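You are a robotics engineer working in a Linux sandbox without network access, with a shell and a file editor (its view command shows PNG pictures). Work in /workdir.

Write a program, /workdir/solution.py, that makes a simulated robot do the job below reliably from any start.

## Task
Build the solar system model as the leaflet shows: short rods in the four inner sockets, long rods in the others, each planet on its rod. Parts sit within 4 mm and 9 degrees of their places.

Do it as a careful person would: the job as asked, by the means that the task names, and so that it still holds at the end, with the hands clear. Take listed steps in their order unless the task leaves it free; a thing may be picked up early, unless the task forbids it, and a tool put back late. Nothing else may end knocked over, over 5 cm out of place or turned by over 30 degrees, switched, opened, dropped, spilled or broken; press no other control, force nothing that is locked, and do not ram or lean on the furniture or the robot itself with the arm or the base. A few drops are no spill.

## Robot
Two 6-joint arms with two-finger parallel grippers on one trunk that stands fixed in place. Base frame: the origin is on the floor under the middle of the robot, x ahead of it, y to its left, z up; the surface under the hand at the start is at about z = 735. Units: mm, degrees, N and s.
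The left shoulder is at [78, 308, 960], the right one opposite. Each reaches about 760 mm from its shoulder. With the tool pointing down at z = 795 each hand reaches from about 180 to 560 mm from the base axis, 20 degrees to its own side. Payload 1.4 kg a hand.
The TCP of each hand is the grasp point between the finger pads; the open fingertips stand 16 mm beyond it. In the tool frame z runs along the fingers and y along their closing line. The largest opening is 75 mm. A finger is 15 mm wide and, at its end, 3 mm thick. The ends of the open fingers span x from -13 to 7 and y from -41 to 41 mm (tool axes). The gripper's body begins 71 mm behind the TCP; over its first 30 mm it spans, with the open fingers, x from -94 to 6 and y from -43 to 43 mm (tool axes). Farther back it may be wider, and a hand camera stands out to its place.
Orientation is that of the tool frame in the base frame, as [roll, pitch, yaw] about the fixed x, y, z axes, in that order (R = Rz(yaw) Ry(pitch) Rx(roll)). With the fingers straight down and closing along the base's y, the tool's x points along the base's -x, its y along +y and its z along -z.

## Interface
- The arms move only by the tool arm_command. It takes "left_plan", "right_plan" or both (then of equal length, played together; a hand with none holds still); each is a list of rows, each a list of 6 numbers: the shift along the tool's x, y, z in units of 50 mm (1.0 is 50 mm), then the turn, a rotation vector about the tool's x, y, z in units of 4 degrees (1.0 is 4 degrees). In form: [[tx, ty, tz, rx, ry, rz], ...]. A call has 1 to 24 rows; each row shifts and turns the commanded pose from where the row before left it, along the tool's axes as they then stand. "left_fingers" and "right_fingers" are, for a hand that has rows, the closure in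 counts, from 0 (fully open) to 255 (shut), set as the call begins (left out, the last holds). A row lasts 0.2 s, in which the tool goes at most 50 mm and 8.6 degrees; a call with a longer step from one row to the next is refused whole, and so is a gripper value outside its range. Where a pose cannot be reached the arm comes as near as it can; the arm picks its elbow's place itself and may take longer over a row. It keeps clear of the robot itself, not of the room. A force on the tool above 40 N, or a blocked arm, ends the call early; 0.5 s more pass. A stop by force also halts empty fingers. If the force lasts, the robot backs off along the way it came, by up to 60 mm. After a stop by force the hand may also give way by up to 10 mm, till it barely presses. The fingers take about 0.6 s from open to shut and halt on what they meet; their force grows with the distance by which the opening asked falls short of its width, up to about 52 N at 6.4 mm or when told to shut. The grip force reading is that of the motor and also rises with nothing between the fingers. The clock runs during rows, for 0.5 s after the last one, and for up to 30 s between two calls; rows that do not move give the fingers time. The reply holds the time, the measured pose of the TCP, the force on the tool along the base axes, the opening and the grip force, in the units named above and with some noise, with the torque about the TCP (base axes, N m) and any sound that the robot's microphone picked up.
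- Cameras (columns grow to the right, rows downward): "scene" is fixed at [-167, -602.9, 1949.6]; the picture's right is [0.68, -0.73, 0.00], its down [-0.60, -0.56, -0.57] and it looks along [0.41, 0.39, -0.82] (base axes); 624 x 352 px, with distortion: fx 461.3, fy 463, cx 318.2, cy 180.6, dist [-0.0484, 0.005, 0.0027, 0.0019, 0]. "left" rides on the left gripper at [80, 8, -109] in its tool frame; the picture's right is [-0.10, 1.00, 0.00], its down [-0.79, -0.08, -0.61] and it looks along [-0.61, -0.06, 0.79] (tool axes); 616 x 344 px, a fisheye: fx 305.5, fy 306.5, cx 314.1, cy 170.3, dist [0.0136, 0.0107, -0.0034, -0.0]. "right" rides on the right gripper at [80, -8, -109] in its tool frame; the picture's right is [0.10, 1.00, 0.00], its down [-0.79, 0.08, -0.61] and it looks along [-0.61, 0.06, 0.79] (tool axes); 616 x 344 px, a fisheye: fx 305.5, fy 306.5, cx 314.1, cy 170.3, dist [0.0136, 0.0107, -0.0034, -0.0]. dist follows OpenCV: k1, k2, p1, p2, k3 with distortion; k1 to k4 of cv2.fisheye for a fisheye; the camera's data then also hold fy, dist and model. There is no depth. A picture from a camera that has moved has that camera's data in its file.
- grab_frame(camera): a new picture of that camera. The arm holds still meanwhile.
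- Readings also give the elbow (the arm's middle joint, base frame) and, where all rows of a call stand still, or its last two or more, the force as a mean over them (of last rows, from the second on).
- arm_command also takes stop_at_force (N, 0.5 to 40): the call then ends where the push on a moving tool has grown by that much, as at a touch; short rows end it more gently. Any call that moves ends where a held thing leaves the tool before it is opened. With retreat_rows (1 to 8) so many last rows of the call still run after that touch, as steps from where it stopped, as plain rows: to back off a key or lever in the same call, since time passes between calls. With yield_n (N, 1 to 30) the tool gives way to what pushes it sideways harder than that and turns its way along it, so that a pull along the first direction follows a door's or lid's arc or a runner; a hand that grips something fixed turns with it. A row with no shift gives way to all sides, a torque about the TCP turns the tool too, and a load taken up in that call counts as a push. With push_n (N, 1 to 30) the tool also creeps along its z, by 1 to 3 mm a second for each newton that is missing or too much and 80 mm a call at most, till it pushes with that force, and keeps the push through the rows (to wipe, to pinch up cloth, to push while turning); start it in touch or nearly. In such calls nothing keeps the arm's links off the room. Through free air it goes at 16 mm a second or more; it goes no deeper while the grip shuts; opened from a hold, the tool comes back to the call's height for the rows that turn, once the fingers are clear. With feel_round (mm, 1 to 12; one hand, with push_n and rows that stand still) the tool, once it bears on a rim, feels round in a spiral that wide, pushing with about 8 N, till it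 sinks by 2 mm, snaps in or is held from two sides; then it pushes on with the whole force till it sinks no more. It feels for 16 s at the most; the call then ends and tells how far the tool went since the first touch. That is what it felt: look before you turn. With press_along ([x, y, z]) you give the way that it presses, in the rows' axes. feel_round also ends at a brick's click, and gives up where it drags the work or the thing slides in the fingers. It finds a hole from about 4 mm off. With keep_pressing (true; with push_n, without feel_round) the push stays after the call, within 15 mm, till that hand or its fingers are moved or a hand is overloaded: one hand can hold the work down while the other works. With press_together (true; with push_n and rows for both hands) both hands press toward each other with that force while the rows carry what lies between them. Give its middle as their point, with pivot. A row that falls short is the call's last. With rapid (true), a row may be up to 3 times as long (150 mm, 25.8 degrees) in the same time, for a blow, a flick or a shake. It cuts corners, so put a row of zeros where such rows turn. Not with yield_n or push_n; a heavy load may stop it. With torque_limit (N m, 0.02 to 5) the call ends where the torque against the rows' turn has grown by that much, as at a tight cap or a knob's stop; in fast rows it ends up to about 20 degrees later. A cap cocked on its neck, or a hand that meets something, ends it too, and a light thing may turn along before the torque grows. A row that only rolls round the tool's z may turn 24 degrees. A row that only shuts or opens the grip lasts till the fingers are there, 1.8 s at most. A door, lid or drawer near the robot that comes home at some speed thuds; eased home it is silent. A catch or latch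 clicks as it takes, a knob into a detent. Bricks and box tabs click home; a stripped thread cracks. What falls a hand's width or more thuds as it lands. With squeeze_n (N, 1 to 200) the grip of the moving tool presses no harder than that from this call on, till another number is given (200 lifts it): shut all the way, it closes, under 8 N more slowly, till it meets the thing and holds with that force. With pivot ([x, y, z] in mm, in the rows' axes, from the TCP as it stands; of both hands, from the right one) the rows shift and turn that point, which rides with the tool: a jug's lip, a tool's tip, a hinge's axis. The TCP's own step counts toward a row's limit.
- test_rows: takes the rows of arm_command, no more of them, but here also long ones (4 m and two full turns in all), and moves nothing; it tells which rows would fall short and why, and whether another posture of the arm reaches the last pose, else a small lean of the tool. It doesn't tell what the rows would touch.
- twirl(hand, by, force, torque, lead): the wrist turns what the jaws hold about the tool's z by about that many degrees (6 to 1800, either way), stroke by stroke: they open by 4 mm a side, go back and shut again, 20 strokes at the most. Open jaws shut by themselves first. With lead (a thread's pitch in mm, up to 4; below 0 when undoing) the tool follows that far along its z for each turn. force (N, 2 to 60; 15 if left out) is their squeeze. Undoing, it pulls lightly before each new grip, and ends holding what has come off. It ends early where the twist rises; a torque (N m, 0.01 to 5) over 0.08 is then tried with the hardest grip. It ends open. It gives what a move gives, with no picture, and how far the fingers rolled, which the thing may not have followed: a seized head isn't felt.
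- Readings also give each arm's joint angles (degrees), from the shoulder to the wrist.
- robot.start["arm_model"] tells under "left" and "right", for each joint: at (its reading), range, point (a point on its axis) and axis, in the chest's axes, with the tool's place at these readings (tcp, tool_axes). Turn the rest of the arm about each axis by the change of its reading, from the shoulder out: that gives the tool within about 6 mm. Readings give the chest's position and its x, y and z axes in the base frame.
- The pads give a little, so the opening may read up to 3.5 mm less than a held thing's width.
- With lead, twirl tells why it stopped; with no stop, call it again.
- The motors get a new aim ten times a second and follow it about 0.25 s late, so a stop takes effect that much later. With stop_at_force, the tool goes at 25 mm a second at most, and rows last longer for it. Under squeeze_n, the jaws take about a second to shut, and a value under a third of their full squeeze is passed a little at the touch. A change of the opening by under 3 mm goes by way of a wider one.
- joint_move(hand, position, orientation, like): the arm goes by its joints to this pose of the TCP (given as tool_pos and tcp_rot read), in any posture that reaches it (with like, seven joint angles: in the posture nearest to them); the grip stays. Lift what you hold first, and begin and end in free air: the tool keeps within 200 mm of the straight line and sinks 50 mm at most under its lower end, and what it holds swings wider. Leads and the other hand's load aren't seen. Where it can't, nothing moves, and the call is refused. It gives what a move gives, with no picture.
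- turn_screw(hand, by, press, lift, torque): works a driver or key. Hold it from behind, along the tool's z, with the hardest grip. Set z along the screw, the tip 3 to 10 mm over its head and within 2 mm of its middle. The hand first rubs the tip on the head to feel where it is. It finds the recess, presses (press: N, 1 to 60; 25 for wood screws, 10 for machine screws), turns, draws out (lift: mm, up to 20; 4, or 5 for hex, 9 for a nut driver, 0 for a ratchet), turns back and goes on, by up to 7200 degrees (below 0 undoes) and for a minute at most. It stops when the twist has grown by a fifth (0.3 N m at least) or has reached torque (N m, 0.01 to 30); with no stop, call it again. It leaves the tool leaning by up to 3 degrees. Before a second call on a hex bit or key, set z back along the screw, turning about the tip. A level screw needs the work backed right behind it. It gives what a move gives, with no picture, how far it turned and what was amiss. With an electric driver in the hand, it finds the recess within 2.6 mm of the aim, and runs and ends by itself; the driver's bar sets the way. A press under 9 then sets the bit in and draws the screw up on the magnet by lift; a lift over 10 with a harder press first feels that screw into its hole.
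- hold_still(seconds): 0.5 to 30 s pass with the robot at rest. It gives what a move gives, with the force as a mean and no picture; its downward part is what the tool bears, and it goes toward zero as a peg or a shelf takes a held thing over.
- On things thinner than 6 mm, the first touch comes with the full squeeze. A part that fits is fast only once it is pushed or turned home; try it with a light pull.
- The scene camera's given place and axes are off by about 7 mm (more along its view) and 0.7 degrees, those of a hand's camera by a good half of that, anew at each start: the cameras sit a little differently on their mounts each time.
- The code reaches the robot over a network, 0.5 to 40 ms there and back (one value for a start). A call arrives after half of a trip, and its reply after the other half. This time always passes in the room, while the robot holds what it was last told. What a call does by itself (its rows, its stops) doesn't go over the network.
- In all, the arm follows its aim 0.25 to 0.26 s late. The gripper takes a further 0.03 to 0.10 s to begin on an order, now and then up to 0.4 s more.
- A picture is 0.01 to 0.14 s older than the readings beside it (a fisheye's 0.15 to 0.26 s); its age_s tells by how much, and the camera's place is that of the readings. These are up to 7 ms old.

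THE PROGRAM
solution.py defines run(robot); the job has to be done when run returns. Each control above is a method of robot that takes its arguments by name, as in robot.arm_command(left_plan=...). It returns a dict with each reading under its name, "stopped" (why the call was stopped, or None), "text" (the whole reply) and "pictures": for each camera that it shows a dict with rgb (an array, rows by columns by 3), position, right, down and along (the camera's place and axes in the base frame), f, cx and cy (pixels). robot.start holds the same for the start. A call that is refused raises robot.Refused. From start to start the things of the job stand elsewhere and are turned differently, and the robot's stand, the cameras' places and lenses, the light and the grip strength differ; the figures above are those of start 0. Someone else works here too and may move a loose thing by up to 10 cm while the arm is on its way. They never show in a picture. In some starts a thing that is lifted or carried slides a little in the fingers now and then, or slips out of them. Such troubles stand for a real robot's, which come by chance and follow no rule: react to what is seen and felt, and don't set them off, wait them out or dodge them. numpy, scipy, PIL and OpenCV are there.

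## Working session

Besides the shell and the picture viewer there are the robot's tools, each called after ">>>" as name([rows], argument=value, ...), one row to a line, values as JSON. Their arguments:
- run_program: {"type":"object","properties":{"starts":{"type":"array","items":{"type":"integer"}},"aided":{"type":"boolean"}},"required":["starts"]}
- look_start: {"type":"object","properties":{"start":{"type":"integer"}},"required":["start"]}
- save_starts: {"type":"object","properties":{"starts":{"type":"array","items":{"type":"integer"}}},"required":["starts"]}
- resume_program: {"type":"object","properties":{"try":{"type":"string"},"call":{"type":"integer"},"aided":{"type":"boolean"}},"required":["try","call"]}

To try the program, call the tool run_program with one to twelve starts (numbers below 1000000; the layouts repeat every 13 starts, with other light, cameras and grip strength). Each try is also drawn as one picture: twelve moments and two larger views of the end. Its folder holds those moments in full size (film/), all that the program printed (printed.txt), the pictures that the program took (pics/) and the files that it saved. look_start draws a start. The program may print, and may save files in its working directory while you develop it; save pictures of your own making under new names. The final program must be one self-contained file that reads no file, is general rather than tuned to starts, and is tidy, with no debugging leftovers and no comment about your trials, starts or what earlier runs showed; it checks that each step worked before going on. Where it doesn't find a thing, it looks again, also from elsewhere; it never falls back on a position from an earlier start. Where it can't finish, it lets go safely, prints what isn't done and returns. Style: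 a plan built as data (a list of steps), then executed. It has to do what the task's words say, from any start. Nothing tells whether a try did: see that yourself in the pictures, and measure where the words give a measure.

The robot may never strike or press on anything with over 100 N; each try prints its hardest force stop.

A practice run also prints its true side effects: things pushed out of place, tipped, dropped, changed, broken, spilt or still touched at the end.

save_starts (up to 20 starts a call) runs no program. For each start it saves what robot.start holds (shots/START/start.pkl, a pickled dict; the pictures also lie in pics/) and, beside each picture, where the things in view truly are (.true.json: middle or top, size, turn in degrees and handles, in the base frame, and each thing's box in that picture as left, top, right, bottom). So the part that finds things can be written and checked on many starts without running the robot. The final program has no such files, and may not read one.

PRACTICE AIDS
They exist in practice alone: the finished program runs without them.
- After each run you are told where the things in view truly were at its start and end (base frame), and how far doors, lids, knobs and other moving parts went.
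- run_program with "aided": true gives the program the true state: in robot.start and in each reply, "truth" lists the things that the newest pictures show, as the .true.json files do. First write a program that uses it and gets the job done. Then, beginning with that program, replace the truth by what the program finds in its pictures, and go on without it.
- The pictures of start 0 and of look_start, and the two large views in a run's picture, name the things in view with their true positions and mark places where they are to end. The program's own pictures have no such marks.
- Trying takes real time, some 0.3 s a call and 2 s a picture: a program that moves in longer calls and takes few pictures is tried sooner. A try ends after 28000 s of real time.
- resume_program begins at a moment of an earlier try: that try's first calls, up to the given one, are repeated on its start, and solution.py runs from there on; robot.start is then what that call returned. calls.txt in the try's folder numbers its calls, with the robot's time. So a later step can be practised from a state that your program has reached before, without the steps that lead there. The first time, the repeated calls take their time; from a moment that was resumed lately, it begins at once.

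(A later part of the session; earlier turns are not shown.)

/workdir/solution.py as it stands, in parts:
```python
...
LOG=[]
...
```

>>> run_program(starts=[0], aided=true)

```text
start 0: the program ran to its end; ended at 22 s after 33 calls; force stops 0; side effects: none; picture: runs/003_start0/film.png
truly, at the start (base frame, mm): solar system base middle [468.0, -73.0, 766.0], turned -87.0 degrees; short rod middle [363.0, 181.0, 773.0], turned -86.0 degrees; small grey planet middle [384.0, -384.0, 754.0], turned -58.0 degrees; short rod middle [367.0, 121.0, 773.0], turned -86.0 degrees; cream planet middle [481.0, -335.0, 766.0], turned -94.0 degrees; short rod middle [422.0, 185.0, 773.0], turned -86.0 degrees; blue and green planet middle [297.0, -435.0, 758.0], turned -39.0 degrees; short rod middle [427.0, 125.0, 773.0], turned -86.0 degrees; red planet middle [336.0, -354.0, 756.0], turned 4.0 degrees; long rod middle [482.0, 189.0, 790.0], turned -86.0 degrees; striped orange planet middle [598.0, -189.0, 760.0], turned -19.0 degrees; long rod middle [487.0, 130.0, 790.0], turned -86.0 degrees; ringed yellow planet middle [486.0, -444.0, 762.0], turned 90.0 degrees; long rod middle [542.0, 194.0, 790.0], turned -86.0 degrees; teal planet middle [282.0, -241.0, 753.0], turned 5.0 degrees; long rod middle [546.0, 134.0, 790.0], turned -86.0 degrees
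truly, at the end (base frame, mm): solar system base middle [468.0, -73.0, 766.0], turned -87.0 degrees; short rod middle [363.0, 181.0, 773.0], turned -86.0 degrees; small grey planet middle [384.0, -384.0, 754.0], turned -58.0 degrees; short rod middle [367.0, 121.0, 773.0], turned -86.0 degrees; cream planet middle [481.0, -335.0, 766.0], turned -94.0 degrees; short rod middle [422.0, 185.0, 773.0], turned -86.0 degrees; blue and green planet middle [297.0, -435.0, 758.0], turned -39.0 degrees; short rod middle [427.0, 125.0, 773.0], turned -86.0 degrees; red planet middle [336.0, -354.0, 756.0], turned 4.0 degrees; long rod middle [482.0, 189.0, 790.0], turned -86.0 degrees; striped orange planet middle [598.0, -189.0, 760.0], turned -19.0 degrees; long rod middle [487.0, 130.0, 790.0], turned -86.0 degrees; ringed yellow planet middle [486.0, -444.0, 762.0], turned 90.0 degrees; long rod middle [542.0, 194.0, 790.0], turned -86.0 degrees; teal planet middle [282.0, -241.0, 753.0], turned 5.0 degrees; long rod middle [546.0, 134.0, 790.0], turned -86.0 degrees
3.0]}, {'name': 'small grey planet', 'centre': [384.0, -384.0, 754.0], 'size': [24.0, 24.0, 22.0], 'yaw': -58.0, 'tilt': 0, 'foot_top_z': [743.0, 765.0]}, {'name': 'short rod', 'centre': [367.0, 121.0, 773.0], 'size': [8.0, 8.0, 60.0], 'yaw': -86.0, 'tilt': 0, 'foot_top_z': [743.0, 803.0]}, {'name': 'cream planet', 'centre': [481.0, -335.0, 766.0], 'size': [31.0, 31.0, 29.0], 'yaw': -94.0, 'tilt': 0, 'foot_top_z': [751.0, 780.0]}, {'name': 'short rod', 'centre': [422.0, 185.0, 773.0], 'size': [8.0, 8.0, 60.0], 'yaw': -86.0, 'tilt': 0, 'foot_top_z': [743.0, 803.0]}, {'name': 'blue and green planet', 'centre': [297.0, -435.0, 758.0], 'size': [32.0, 32.0, 30.0], 'yaw': -39.0, 'tilt': 0, 'foot_top_z': [743.0, 773.0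]}, {'name': 'short rod', 'centre': [427.0, 125.0, 773.0], 'size': [8.0, 8.0, 60.0], 'yaw': -86.0, 'tilt': 0, 'foot_top_z': [743.0, 803.0]}, {'name': 'red planet', 'centre': [336.0, -354.0, 756.0], 'size': [27.0, 27.0, 25.0], 'yaw': 4.0, 'tilt': 0, 'foot_top_z': [743.0, 768.0]}, {'name': 'long rod', 'centre': [482.0, 189.0, 790.0], 'size': [8.0, 8.0, 95.0], 'yaw': -86.0, 'tilt': 0, 'foot_top_z': [743.0, 838.0]}, {'name': 'striped orange planet', 'centre': [598.0, -189.0, 760.0], 'size': [50.0, 50.0, 49.0], 'yaw': -19.0, 'tilt': 41, 'foot_top_z': [718.0, 801.0]}, {'name': 'long rod', 'centre': [487.0, 130.0, 790.0], 'size': [8.0, 8.0, 95.0], 'yaw': -86.0, 'tilt': 0, 'foot_top_z': [743.0, 838.0]}, {'name': 'ringed yellow planet', 'centre': [486.0, -444.0, 762.0], 'size': [58.0, 58.0, 39.0], 'yaw': 90.0, 'tilt': 0, 'foot_top_z': [743.0, 782.0]}, {'name': 'long rod', 'centre': [542.0, 194.0, 790.0], 'size': [8.0, 8.0, 95.0], 'yaw': -86.0, 'tilt': 0, 'foot_top_z': [743.0, 838.0]}, {'name': 'teal planet', 'centre': [282.0, -241.0, 753.0], 'size': [37.0, 37.0, 36.0], 'yaw': 5.0, 'tilt': 0, 'foot_top_z': [735.0, 771.0]}, {'name': 'long rod', 'centre': [546.0, 134.0, 790.0], 'size': [8.0, 8.0, 95.0], 'yaw': -86.0, 'tilt': 0, 'foot_top_z': [743.0, 838.0]}]}
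wall 1.3386623859405518 [] None
left [450.   0. 860.] err [-2.6  2.2  1. ] [0.1 1.  0.2] [-4.8, 4.6, -1.6]
snap wall 2.6843373775482178 None
17.2 [447.2, 1.7, 861.5] [-179.4, 29.2, 145.4] [-2.6, 3.2, -1.0]
18.1 [447.2, 1.6, 861.6] [-179.4, 29.2, 145.4] [-3.6, 2.6, -0.9]
19.0 [447.3, 1.5, 861.6] [-179.4, 29.2, 145.4] [-4.1, 3.6, -0.4]
20.3 0.0 37.4
snap wall 1.3933982849121094 None
21.3 16.1 0.0
snap wall 1.4369144439697266 None
22.2 36.9 0.0
snap wall 1.062800407409668 None
snap wall 0.598116397857666 None
```

```bash
cd /workdir; ls -R runs/003_start0 | head -70; cut -c1-700 runs/003_start0/printed.txt; cat runs/003_start0/calls.txt | cut -c1-200 | head -20
```

```text
runs/003_start0:
calls.txt
film
film.png
log.pkl
pics
printed.txt
solution.py

runs/003_start0/film:
00_0s.png
01_5s.png
02_5s.png
03_11s.png
04_11s.png
05_16s.png
06_16s.png
07_21s.png
08_21s.png
09_22s.png
10_22s.png
11_22s.png

runs/003_start0/pics:
000_left.json
000_left.png
000_right.json
000_right.png
000_scene.json
000_scene.png
003_right.json
003_right.png
006_right.json
006_right.png
010_right.json
010_right.png
013_right.json
013_right.png
019_left.json
019_left.png
022_left.json
022_left.png
026_left.json
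026_left.png
031_left.json
031_left.png
034_left.json
034_left.png
036_left.json
036_left.png
037_scene.json
037_scene.png
TEST {'stopped': None, 'text': 'every row is in reach', 'every row is in reach': '', 'truth': [{'name': 'solar system base', 'centre': [468.0, -73.0, 766.0], 'size': [280.0, 280.0, 62.0], 'yaw': -87.0, 'tilt': 0, 'foot_top_z': [735.0, 797.0]}, {'name': 'short rod', 'centre': [363.0, 181.0, 773.0], 'size': [8.0, 8.0, 60.0], 'yaw': -86.0, 'tilt': 0, 'foot_top_z': [743.0, 803.0]}, {'name': 'small grey planet', 'centre': [384.0, -384.0, 754.0], 'size': [24.0, 24.0, 22.0], 'yaw': -58.0, 'tilt': 0, 'foot_top_z': [743.0, 765.0]}, {'name': 'short rod', 'centre': [367.0, 121.0, 773.0], 'size': [8.0, 8.0, 60.0], 'yaw': -86.0, 'tilt': 0, 'foot_top_z': [743.0, 803.0]}, {'name': 'cream planet', 'centre':
wall 1.1786377429962158 [] None
right [ 400. -100.  900.] err [-2.9 -2.4  0.9] [-0.2  0.5 -0.9] [-4.3, -2.1, -1.5]
time: 1.8
left_tool_pos: [290.7, 424.2, 1019.1]
left_tcp_rot: [179.2, 0.2, -179.5]
left_force: [0.2, -0.8, 0.1]
left_torque: [0.0, 0.03, 0.04]
left_gripper_width: 74.9
left_finger_force: 0.1
left_joint angles: [-24.0, 6.6, 0.0, 88.7, 84.2, 90.7, -23.5]
left_elbow: [105.9, 319.9, 1222.1]
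right_tool_pos: [397.1, -102.4, 900.9]
right_tcp_rot: [179.9, 9.5, -150.9]
right_force: [-4.3, -2.1, -1.5]
right_torque: [-0.01, 0.07, -0.07]
right_gripper_width: 74.9
right_finger_force: 0.1
right_joint angles: [30.3, 28.7, 0.0, 85.7, 56.1, 90.1, 1.1]
right_elbow: [187.0, -226.0, 1192.0]
right joints allow a turn about the tool's z of: [120.0, -120.0]
chest position: [-0.1, 0.1, 960.2]
chest axes: [[1.0, 0.0, 0.0], [0.0, 1.0, 0.0], [0.0, 0.0, 1.0]]
dict_keys(['stopped', 'text', 'time', 'left_tool_pos', 'left_tcp_rot', 'left_force', 'left_torque', 'left_gripper_width', 'left_finger_force', 'left_joint angles', 'left_elbow', 'right_tool_pos', 'right_tcp_rot', 'right_force', 'right_torque', 'right_gripper_width', 'right_finger_force', 'right_joint angles', 'right_elbow', "right joints allow a turn about the tool's z of", 'chest position', 'chest axes', 'truth', 'pictures'])
snap wall 1.531449794769287 None
taken
dict_keys(['stopped', 'text', 'taken', 'truth', 'pictures'])
TEST {'stopped': None, 'text': 'every row is in reach', 'every row is in reach': '', 'truth': [{'name': 'solar system base', 'centre': [468.0, -73.0, 766.0], 'size': [280.0, 280.0, 62.0], 'yaw': -87.0, 'tilt': 0, 'foot_top_z': [735.0, 797.0]}, {'name': 'short rod', 'centre': [363.0, 181.0, 773.0], 'size': [8.0, 8.0, 60.0], 'yaw': -86.0, 'tilt': 0, 'foot_top_z': [743.0, 803.0]}, {'name': 'small grey planet', 'centre': [384.0, -384.0, 754.0], 'size': [24.0, 24.0, 22.0], 'yaw': -58.0, 'tilt': 0, 'foot_top_z': [743.0, 765.0]}, {'name': 'short rod', 'centre': [367.0, 121.0, 773.0], 'size': [8.0, 8.0, 60.0], 'yaw': -86.0, 'tilt': 0, 'foot_top_z': [743.0, 803.0]}, {'name': 'cream planet', 'centre':
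wall 0.9625470638275146 [] None
right [ 440. -100.  850.] err [-2.7 -1.4  2.2] [-0.1  0.3 -0.2] [-5.9, -2.8, 0.1]
snap wall 1.3214483261108398 None
TEST {'stopped': None, 'text': 'every row is in reach', 'every row is in reach': '', 'truth': [{'name': 'solar system base', 'centre': [468.0, -73.0, 766.0], 'size': [280.0, 280.0, 62.0], 'yaw': -87.0, 'tilt': 0, 'foot_top_z': [735.0, 797.0]}, {'name': 'short rod', 'centre': [363.0, 181.0, 773.0], 'size': [8.0, 8.0, 60.0], 'yaw': -86.0, 'tilt': 0, 'foot_top_z': [743.0, 803.0]}, {'name': 'small grey planet', 'centre': [384.0, -384.0, 754.0], 'size': [24.0, 24.0, 22.0], 'yaw': -58.0, 'tilt': 0, 'foot_top_z': [743.0, 765.0]}, {'name': 'short rod', 'centre': [367.0, 121.0, 773.0], 'size': [8.0, 8.0, 60.0], 'yaw': -86.0, 'tilt': 0, 'foot_top_z': [743.0, 803.0]}, {'name': 'cream planet', 'centre':
wall 1.735299825668335 [] None
right [ 400. -380.  850.] err [-0.4  1.3 -3.5] [-0.3  0.7 -0.1] [2.6, -1.1, -1.2]
snap wall 1.8450632095336914 None
TEST {'stopped': None, 'text': 'every row is in reach', 'every row is in reach': '', 'truth': [{'name': 'solar system base', 'centre': [468.0, -73.0, 766.0], 'size': [280.0, 280.0, 62.0], 'yaw': -87.0, 'tilt': 0, 'foot_top_z': [735.0, 797.0]}, {'name': 'short rod', 'centre': [363.0, 181.0, 773.0], 'size': [8.0, 8.0, 60.0], 'yaw': -86.0, 'tilt': 0, 'foot_top_z': [743.0, 803.0]}, {'name': 'small grey planet', 'centre': [384.0, -384.0, 754.0], 'size': [24.0, 24.0, 22.0], 'yaw': -58.0, 'tilt': 0, 'foot_top_z': [743.0, 765.0]}, {'name': 'short rod', 'centre': [367.0, 121.0, 773.0], 'size': [8.0, 8.0, 60.0], 'yaw': -86.0, 'tilt': 0, 'foot_top_z': [743.0, 803.0]}, {'name': 'cream planet', 'centre':
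wall 1.6190223693847656 [] None
right [ 550. -100.  950.] err [-0.4 -1.9  3.9] [ 0.4 -0.1  0.4] [-7.6, -4.3, -2.7]
snap wall 1.4915671348571777 None
TEST {'stopped': None, 'text': 'every row is in reach', 'every row is in reach': '', 'truth': [{'name': 'solar system base', 'centre': [468.0, -73.0, 766.0], 'size': [280.0, 280.0, 62.0], 'yaw': -87.0, 'tilt': 0, 'foot_top_z': [735.0, 797.0]}, {'name': 'short rod', 'centre': [363.0, 181.0, 773.0], 'size': [8.0, 8.0, 60.0], 'yaw': -86.0, 'tilt': 0, 'foot_top_z': [743.0, 803.0]}, {'name': 'small grey planet', 'centre': [384.0, -384.0, 754.0], 'size': [24.0, 24.0, 22.0], 'yaw': -58.0, 'tilt': 0, 'foot_top_z': [743.0, 765.0]}, {'name': 'short rod', 'centre': [367.0, 121.0, 773.0], 'size': [8.0, 8.0, 60.0], 'yaw': -86.0, 'tilt': 0, 'foot_top_z': [743.0, 803.0]}, {'name': 'cream planet', 'centre':
wall 1.349111557006836 [] None
right [ 400. -300.  950.] err [1.2 0.7 0. ] [-0.1  0.4 -0.2] [4.5, 0.7, 2.1]
TEST {'stopped': None, 'text': 'every row is in reach', 'every row is in reach': '', 'truth': [{'name': 'solar system base', 'centre': [468.0, -73.0, 766.0], 'size': [280.0, 280.0, 62.0], 'yaw': -87.0, 'tilt': 0, 'foot_top_z': [735.0, 797.0]}, {'name': 'short rod', 'centre': [363.0, 181.0, 773.0], 'size': [8.0, 8.0, 60.0], 'yaw': -86.0, 'tilt': 0, 'foot_top_z': [743.0, 803.0]}, {'name': 'small grey planet', 'centre': [384.0, -384.0, 754.0], 'size': [24.0, 24.0, 22.0], 'yaw': -58.0, 'tilt': 0, 'foot_top_z': [743.0, 765.0]}, {'name': 'short rod', 'centre': [367.0, 121.0, 773.0], 'size': [8.0, 8.0, 60.0], 'yaw': -86.0, 'tilt': 0, 'foot_top_z': [743.0, 803.0]}, {'name': 'cream planet', 'centre':
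wall 1.2371947765350342 [] None
left [400. 200. 950.] err [-0.9  0.5  4.8] [-0.4 -0.4 -0.5] [-2.3, 1.1, -0.6]
snap wall 1.696232557296753 None
TEST {'stopped': None, 'text': 'every row is in reach', 'every row is in reach': '', 'truth': [{'name': 'solar system base', 'centre': [468.0, -73.0, 766.0], 'size': [280.0, 280.0, 62.0], 'yaw': -87.0, 'tilt': 0, 'foot_top_z': [735.0, 797.0]}, {'name': 'short rod', 'centre': [363.0, 181.0, 773.0], 'size': [8.0, 8.0, 60.0], 'yaw': -86.0, 'tilt': 0, 'foot_top_z': [743.0, 803.0]}, {'name': 'small grey planet', 'centre': [384.0, -384.0, 754.0], 'size': [24.0, 24.0, 22.0], 'yaw': -58.0, 'tilt': 0, 'foot_top_z': [743.0, 765.0]}, {'name': 'short rod', 'centre': [367.0, 121.0, 773.0], 'size': [8.0, 8.0, 60.0], 'yaw': -86.0, 'tilt': 0, 'foot_top_z': [743.0, 803.0]}, {'name': 'cream planet', 'centre':
wall 0.7161424160003662 [] None
left [400. 170. 880.] err [ 1.2 -1.2  6. ] [-0.5 -0.5 -0.4] [0.3, 0.1, 1.4]
snap wall 1.2210605144500732 None
TEST {'stopped': None, 'text': 'every row is in reach', 'every row is in reach': '', 'truth': [{'name': 'solar system base', 'centre': [468.0, -73.0, 766.0], 'size': [280.0, 280.0, 62.0], 'yaw': -87.0, 'tilt': 0, 'foot_top_z': [735.0, 797.0]}, {'name': 'short rod', 'centre': [363.0, 181.0, 773.0], 'size': [8.0, 8.0, 60.0], 'yaw': -86.0, 'tilt': 0, 'foot_top_z': [743.0, 803.0]}, {'name': 'small grey planet', 'centre': [384.0, -384.0, 754.0], 'size': [24.0, 24.0, 22.0], 'yaw': -58.0, 'tilt': 0, 'foot_top_z': [743.0, 765.0]}, {'name': 'short rod', 'centre': [367.0, 121.0, 773.0], 'size': [8.0, 8.0, 60.0], 'yaw': -86.0, 'tilt': 0, 'foot_top_z': [743.0, 803.0]}, {'name': 'cream planet', 'centre':
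wall 1.3386623859405518 [] None
left [450.   0. 860.] err [-2.6  2.2  1. ] [0.1 1.  0.2] [-4.8, 4.6, -1.6]
snap wall 2.6843373775482178 None
17.2 [447.2, 1.7, 861.5] [-179.4, 29.2, 145.4] [-2.6, 3.2, -1.0]
18.1 [447.2, 1.6, 861.6] [-179.4, 29.2, 145.4] [-3.6, 2.6, -0.9]
19.0 [447.3, 1.5, 861.6] [-179.4, 29.2, 145.4] [-4.1, 3.6, -0.4]
20.3 0.0 37.4
snap wall 1.3933982849121094 None
21.3 16.1 0.0
snap wall 1.4369144439697266 None
22.2 36.9 0.0
snap wall 1.062800407409668 None
snap wall 0.598116397857666 None
1 0.1 s test_rows
2 1.8 s arm_command
3 1.8 s grab_frame
4 1.8 s test_rows
5 2.9 s arm_command
6 3.0 s grab_frame
7 3.0 s test_rows
8 5.5 s arm_command
9 5.5 s grab_frame
10 5.5 s test_rows
11 8.4 s arm_command
12 8.5 s grab_frame
13 8.5 s test_rows
14 10.8 s arm_command
15 10.8 s test_rows
16 13.3 s arm_command
17 13.3 s grab_frame
18 13.4 s test_rows
19 14.5 s arm_command
20 14.5 s grab_frame
```

```bash
cd /workdir; cat > mont.py <<'E'
import cv2,sys,numpy as np,os
def mont(files,out,cols=2,s=1.5):
    ims=[]
    for f in files:
        im=cv2.imread(f)[:344,:616]
        im=cv2.resize(im,None,fx=s,fy=s,interpolation=cv2.INTER_CUBIC)
        cv2.putText(im,os.path.basename(f),(5,15),0,0.5,(0,255,255),1)
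        ims.append(im)
    while len(ims)%cols: ims.append(ims[0]*0)
    cv2.imwrite(out,np.vstack([np.hstack(ims[i:i+cols]) for i in range(0,len(ims),cols)]))
if __name__=='__main__':
    mont(sys.argv[3:],'v/m.png',int(sys.argv[1]),float(sys.argv[2]))
E
P=runs/003_start0/pics; python3 mont.py 2 1.5 $P/003_right.png $P/006_right.png $P/010_right.png $P/013_right.png $P/019_left.png $P/022_left.png $P/026_left.png $P/031_left.png
```

```text
(no output)
```

View /workdir/v/m.png

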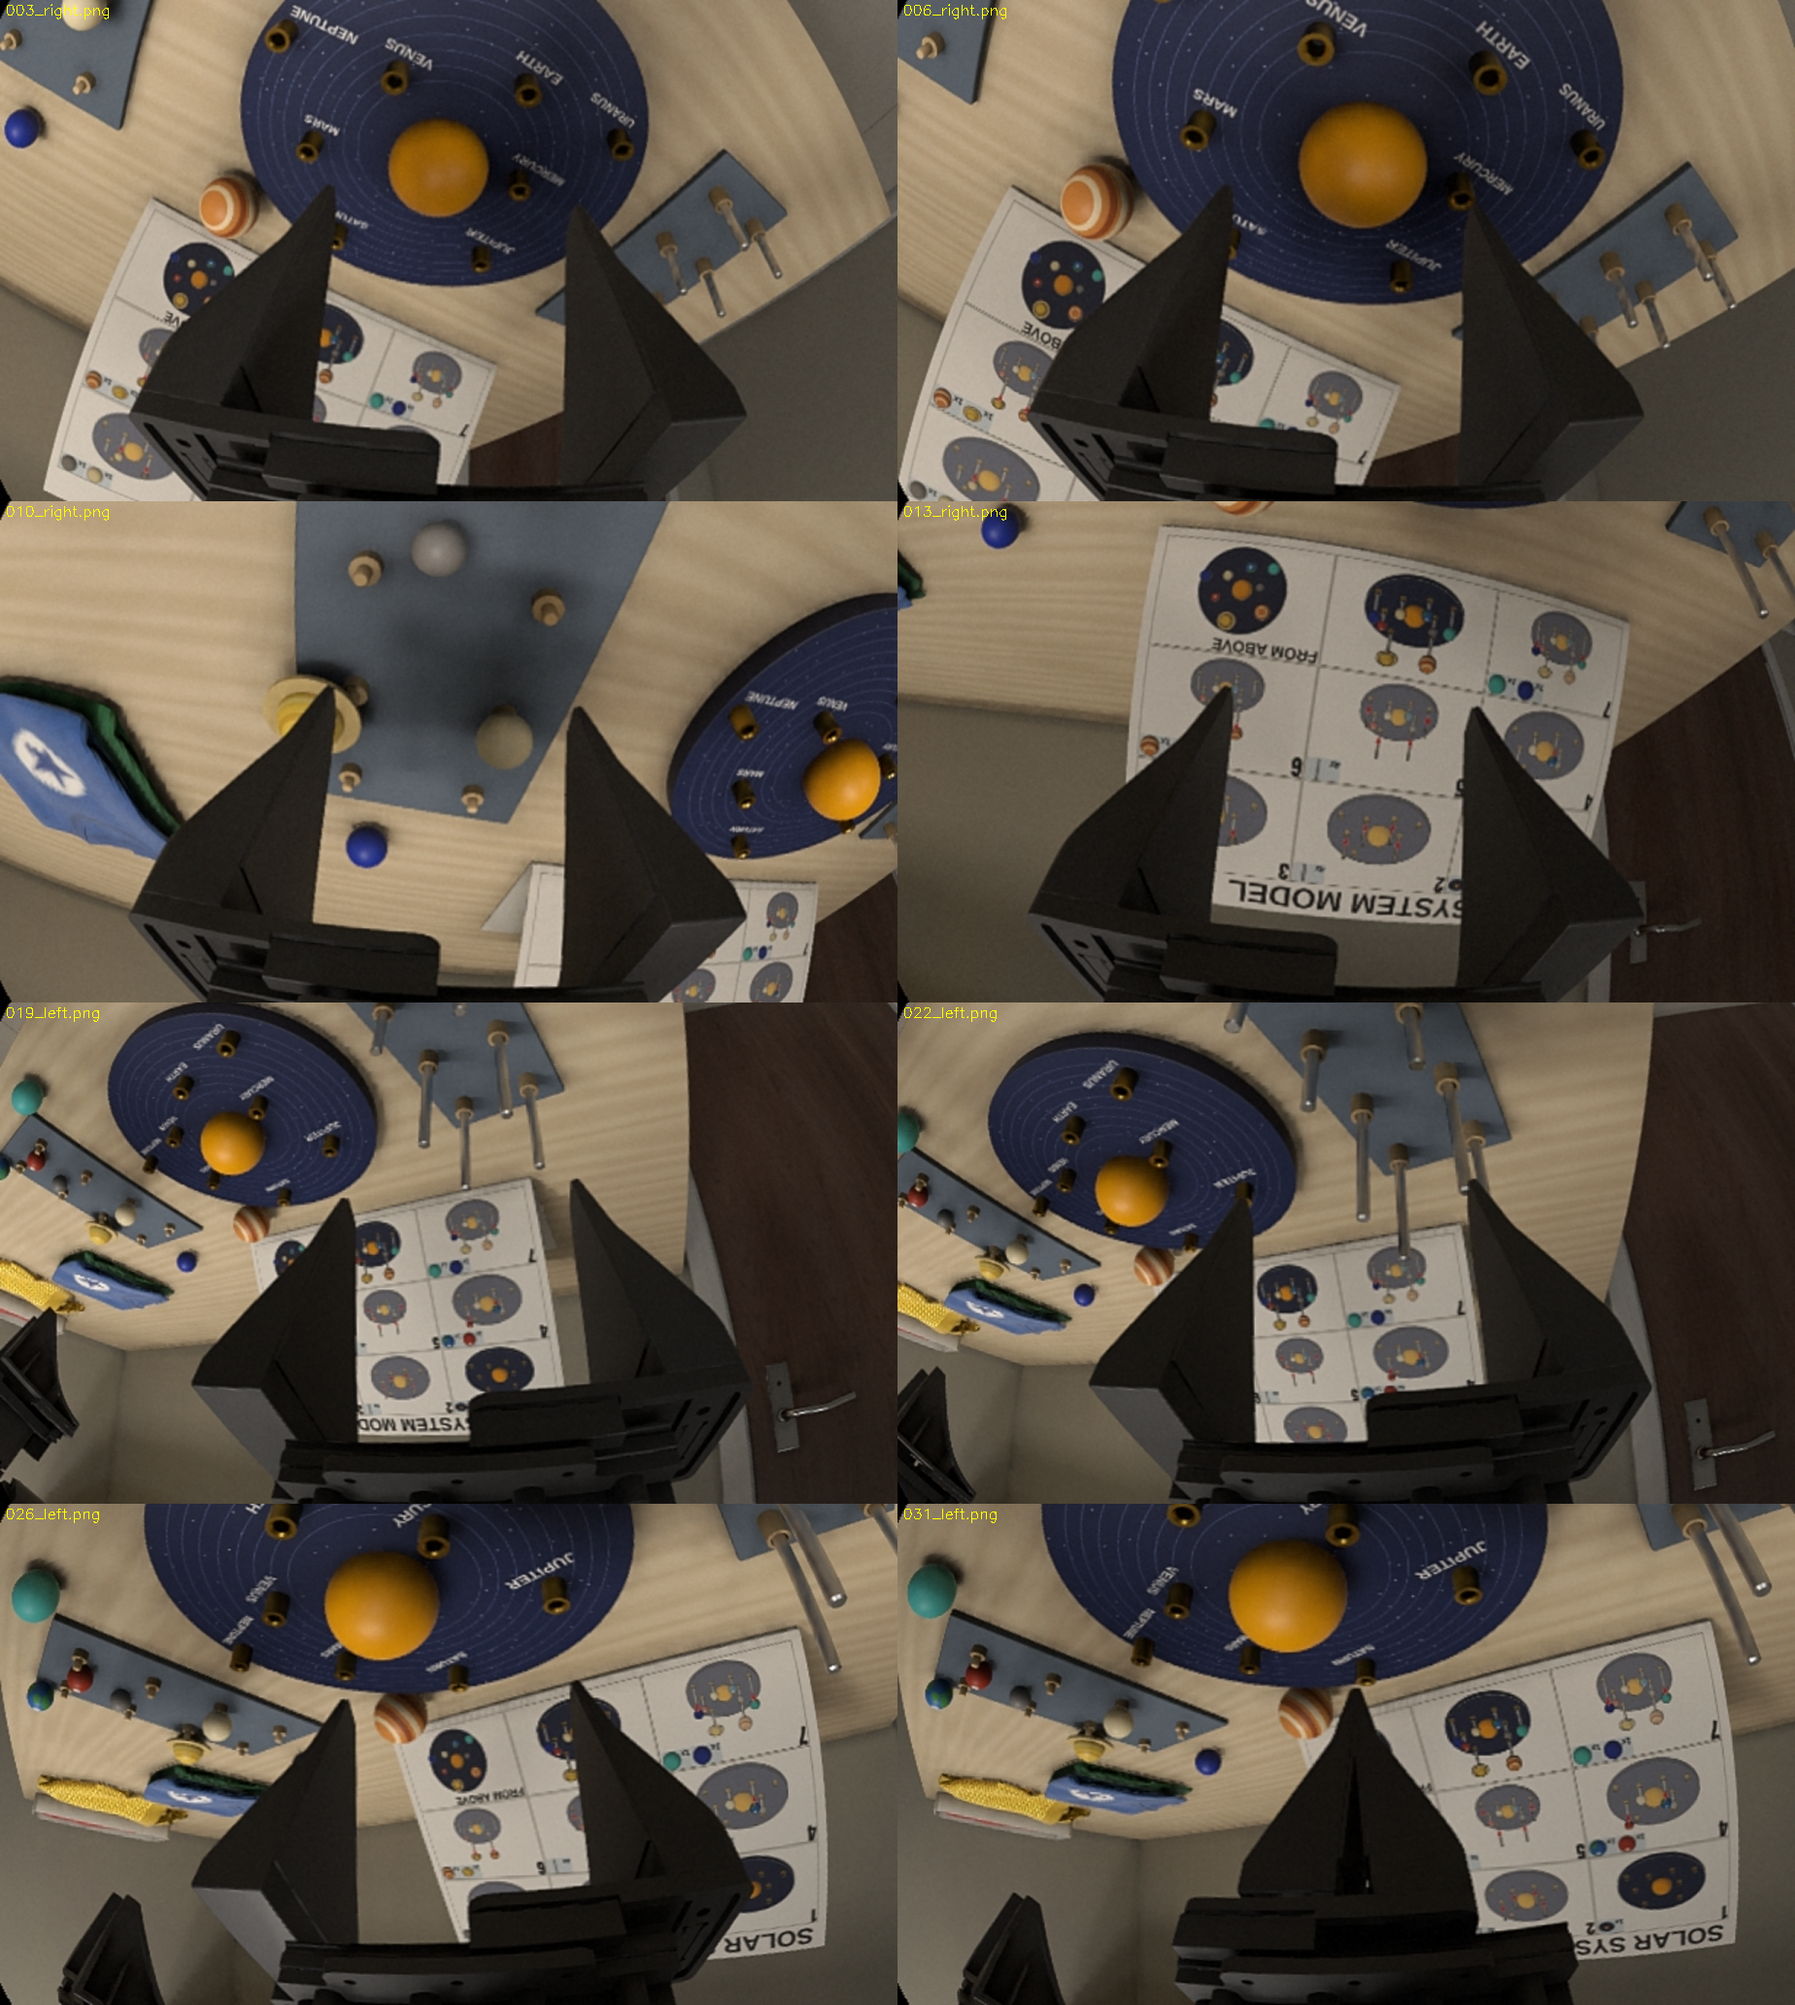

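```bash
cd /workdir; python3 -c "
import cv2,numpy as np
P='runs/003_start0/pics/'
def z(f,x,y,w,h,s=6): return cv2.resize(cv2.imread(P+f)[y:y+h,x:x+w],None,fx=s,fy=s,interpolation=cv2.INTER_CUBIC)
a=z('006_right.png',250,0,200,100,7);b=z('022_left.png',220,0,200,100,7)
a=np.clip(a*1.8,0,255).astype('uint8')
c=z('022_left.png',260,110,200,80,7)
cv2.imwrite('v/a.png',np.vstack([a,b,c]))
"
```

```text
(no output)
```

View /workdir/v/a.png

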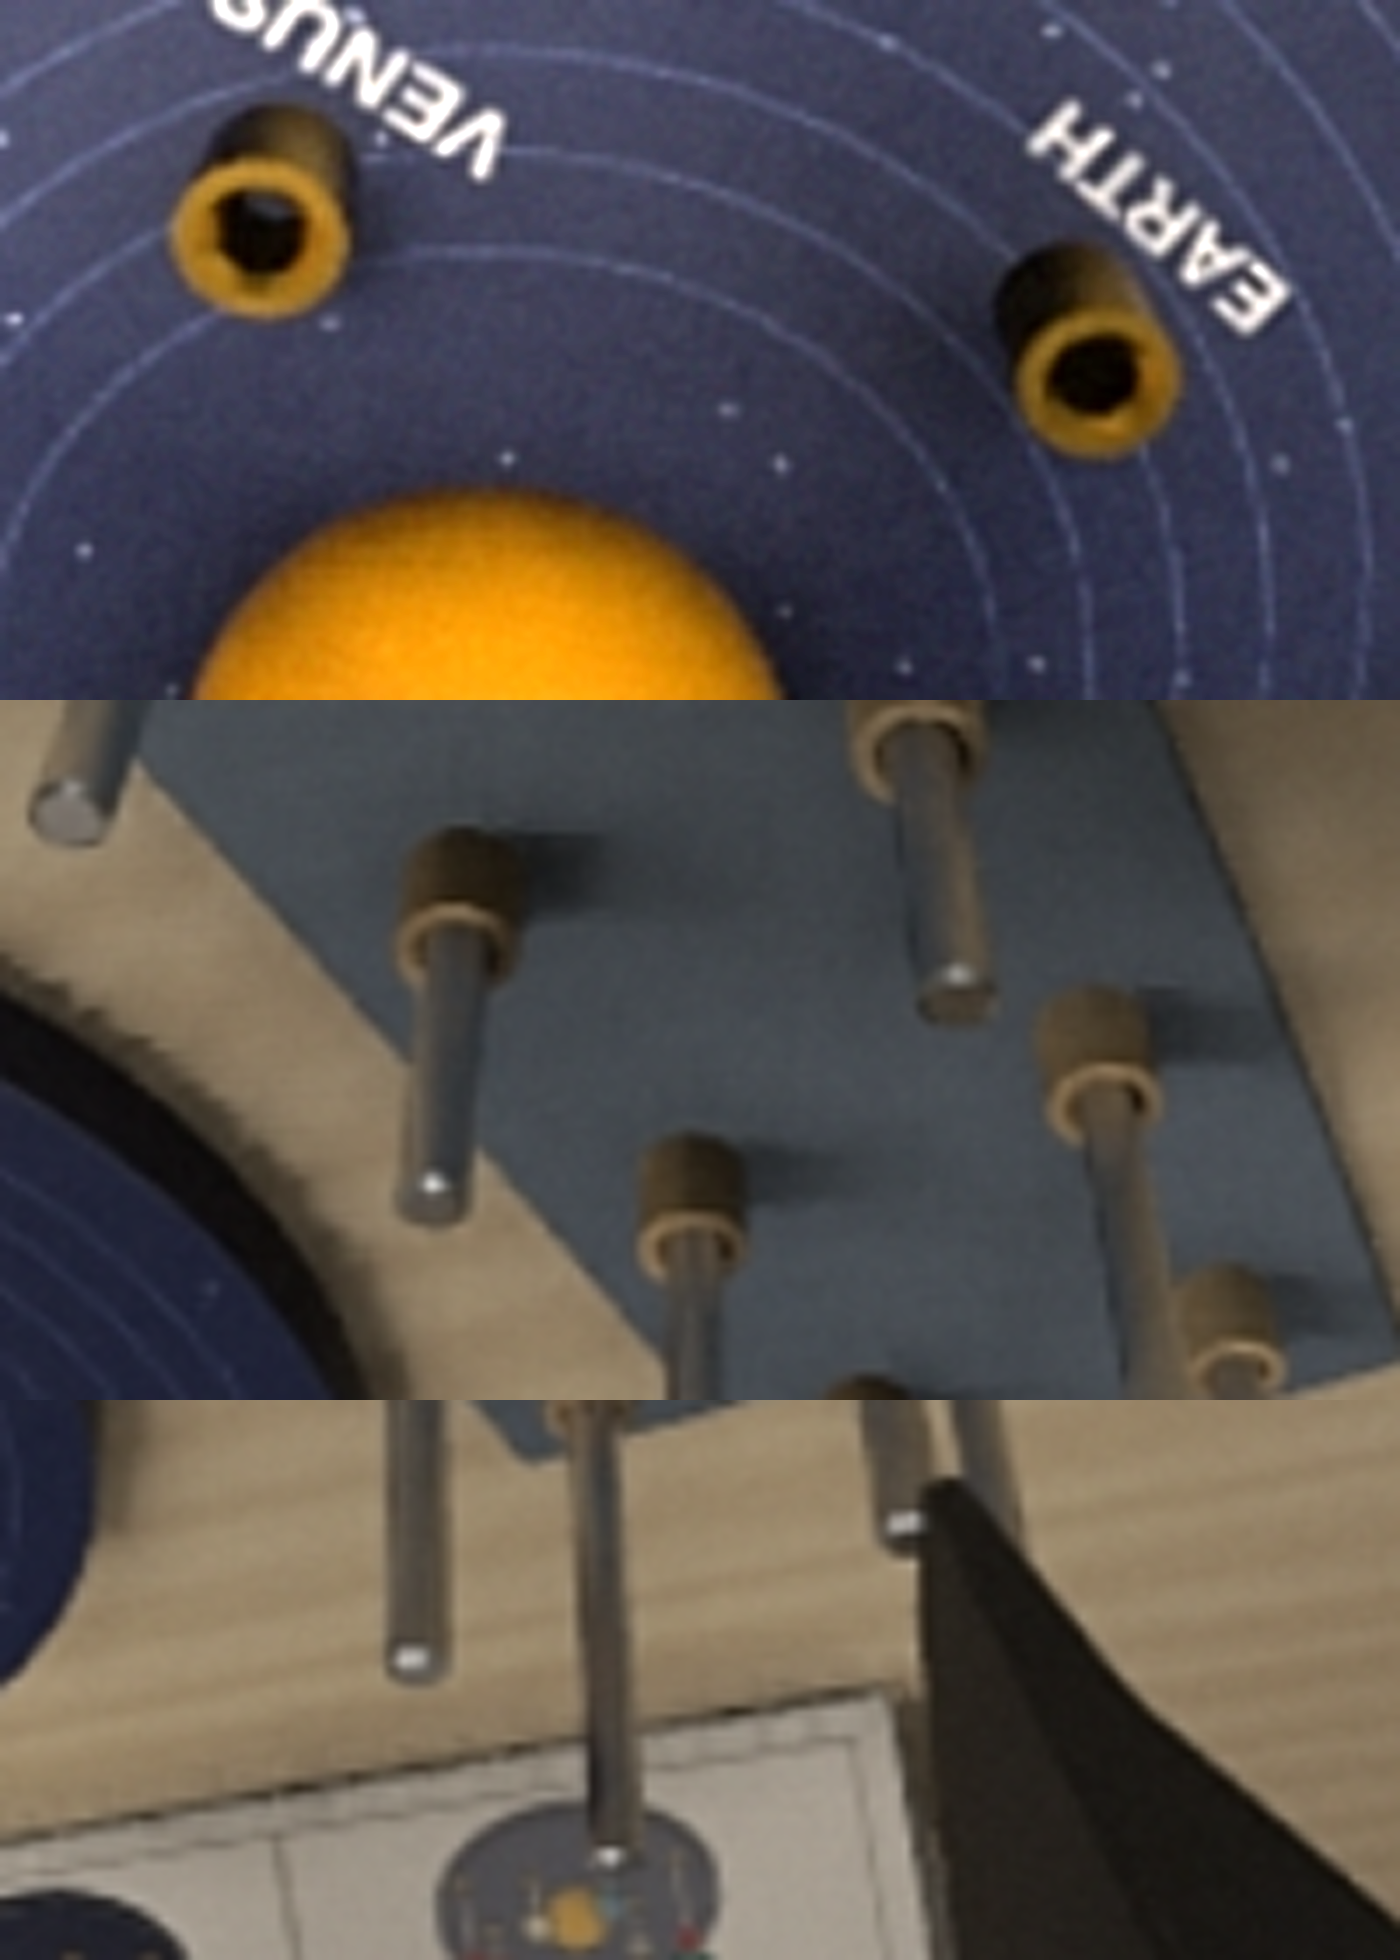

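```bash
mkdir -p /workdir/src /workdir/dev; cd /workdir; cat > dev/base0.py <<'E'
import numpy as np, pickle, time, cv2
from scipy.spatial.transform import Rotation as Ro
def rot(v): return cv2.Rodrigues(np.asarray(v,float))[0]
def rotvec(R): return Ro.from_matrix(R).as_rotvec()
def pose(r,h):
    return np.array(r[h+'_tool_pos'],float), Ro.from_euler('xyz',r[h+'_tcp_rot'],degrees=True).as_matrix()
def tool(yaw,pitch,roll=0):
    return Ro.from_euler('z',yaw,degrees=True).as_matrix()@Ro.from_euler('y',-pitch,degrees=True).as_matrix()@np.diag([-1.,1,-1])@Ro.from_euler('z',roll,degrees=True).as_matrix()
def rows(p0,R0,p1,R1,step=30,ang=6):
    rv=Ro.from_matrix(R0.T@R1).as_rotvec()
    n=int(max(1,np.ceil(np.linalg.norm(p1-p0)/step),np.ceil(np.degrees(np.linalg.norm(rv))/ang)))
    out=[];R=R0
    for i in range(n):
        out.append([*(R.T@(p1-p0)/n/50),*(np.degrees(rv)/n/4)])
        R=R@Ro.from_rotvec(rv/n).as_matrix()
    return [[float(v) for v in r] for r in out]
class D:
    def __init__(s,robot):
        s.robot=robot; s.r=robot.start; s.cmd={h:pose(s.r,h) for h in('left','right')}; s.LOG=[]; s.truth=s.r.get('truth')
    def go(s,h,p,R=None,step=30,hold=0,**k):
        p=np.array(p,float)
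        if R is None: R=s.cmd[h][1]
        rw=rows(*s.cmd[h],p,R,step)+[[0.]*6]*hold
        for i in range(0,len(rw),24):
            s.r=s.robot.arm_command(**{h+'_plan':rw[i:i+24]},**k)
        s.cmd[h]=(p,R)
        pp,RR=pose(s.r,h); print(s.r['time'],h,p.round(1),'err',(pp-p).round(1),np.degrees(rotvec(RR@R.T)).round(1),s.r[h+'_force'],s.r[h+'_gripper_width'],s.r['stopped'],s.extra())
        return s.r
    def extra(s):
        return [l for l in s.r['text'].split('\n') if not l.startswith(('time','left_','right_','chest','right joints','left joints'))]
    def snap(s,h,tag=''):
        r=s.robot.grab_frame(camera=h)
        s.truth=r.get('truth')
        s.LOG.append(dict(hand=h,tag=tag,pic=r['pictures'][h],truth=s.truth,read={k:v for k,v in s.r.items() if k not in('text','truth','pictures')})); return r['pictures'][h]
    def find(s,name): return [t for t in s.truth if name in t['name']]
    def save(s): pickle.dump(dict(start=s.robot.start,log=s.LOG),open('log.pkl','wb'))
E
cat > dev/p2.py <<'E'
def run(robot):
    d=D(robot)
    b=np.array(d.find('base')[0]['centre']); b[2]=750
    rng=np.random.default_rng(int(b[0]))
    for h,sy in(('right',-300),('left',300)):
        o='left' if h=='right' else 'right'
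        d.go(o,[300,-sy*1.4,1000],tool(0,0))
        az=np.degrees(np.arctan2(b[1]-sy,b[0]-60))
        n=0
        while n<14:
            pitch=rng.uniform(-10,35); yaw=az+rng.uniform(-45,45); roll=rng.uniform(-10,10)
            R=tool(yaw,pitch,roll)
            dist=rng.uniform(220,340)
            look=R@np.array([-0.45,0,0.89])
            cam=b+np.array([*rng.uniform(-50,50,2),0])-look*dist
            p=cam-R@np.array([80,0,-109.])
            if p[2]<870 or cam[2]<900: continue
            t=robot.test_rows(**{h+'_plan':rows(*d.cmd[h],p,R)[:24]})
            if 'every row' not in t['text']: print(p.round(),pitch,yaw,t['text']); continue
            d.go(h,p,R,hold=1); d.snap(h); n+=1
            if n%4==0:
                for dp in ([4,0,0],[0,4,0],[0,-8,0]):
                    d.go(h,d.cmd[h][0]+dp,hold=1); d.snap(h,'small')
        d.go(h,[300,sy*1.4,1000],tool(0,0))
    d.save()
E
cat dev/base0.py dev/p2.py > solution.py
```

```text
(no output)
```

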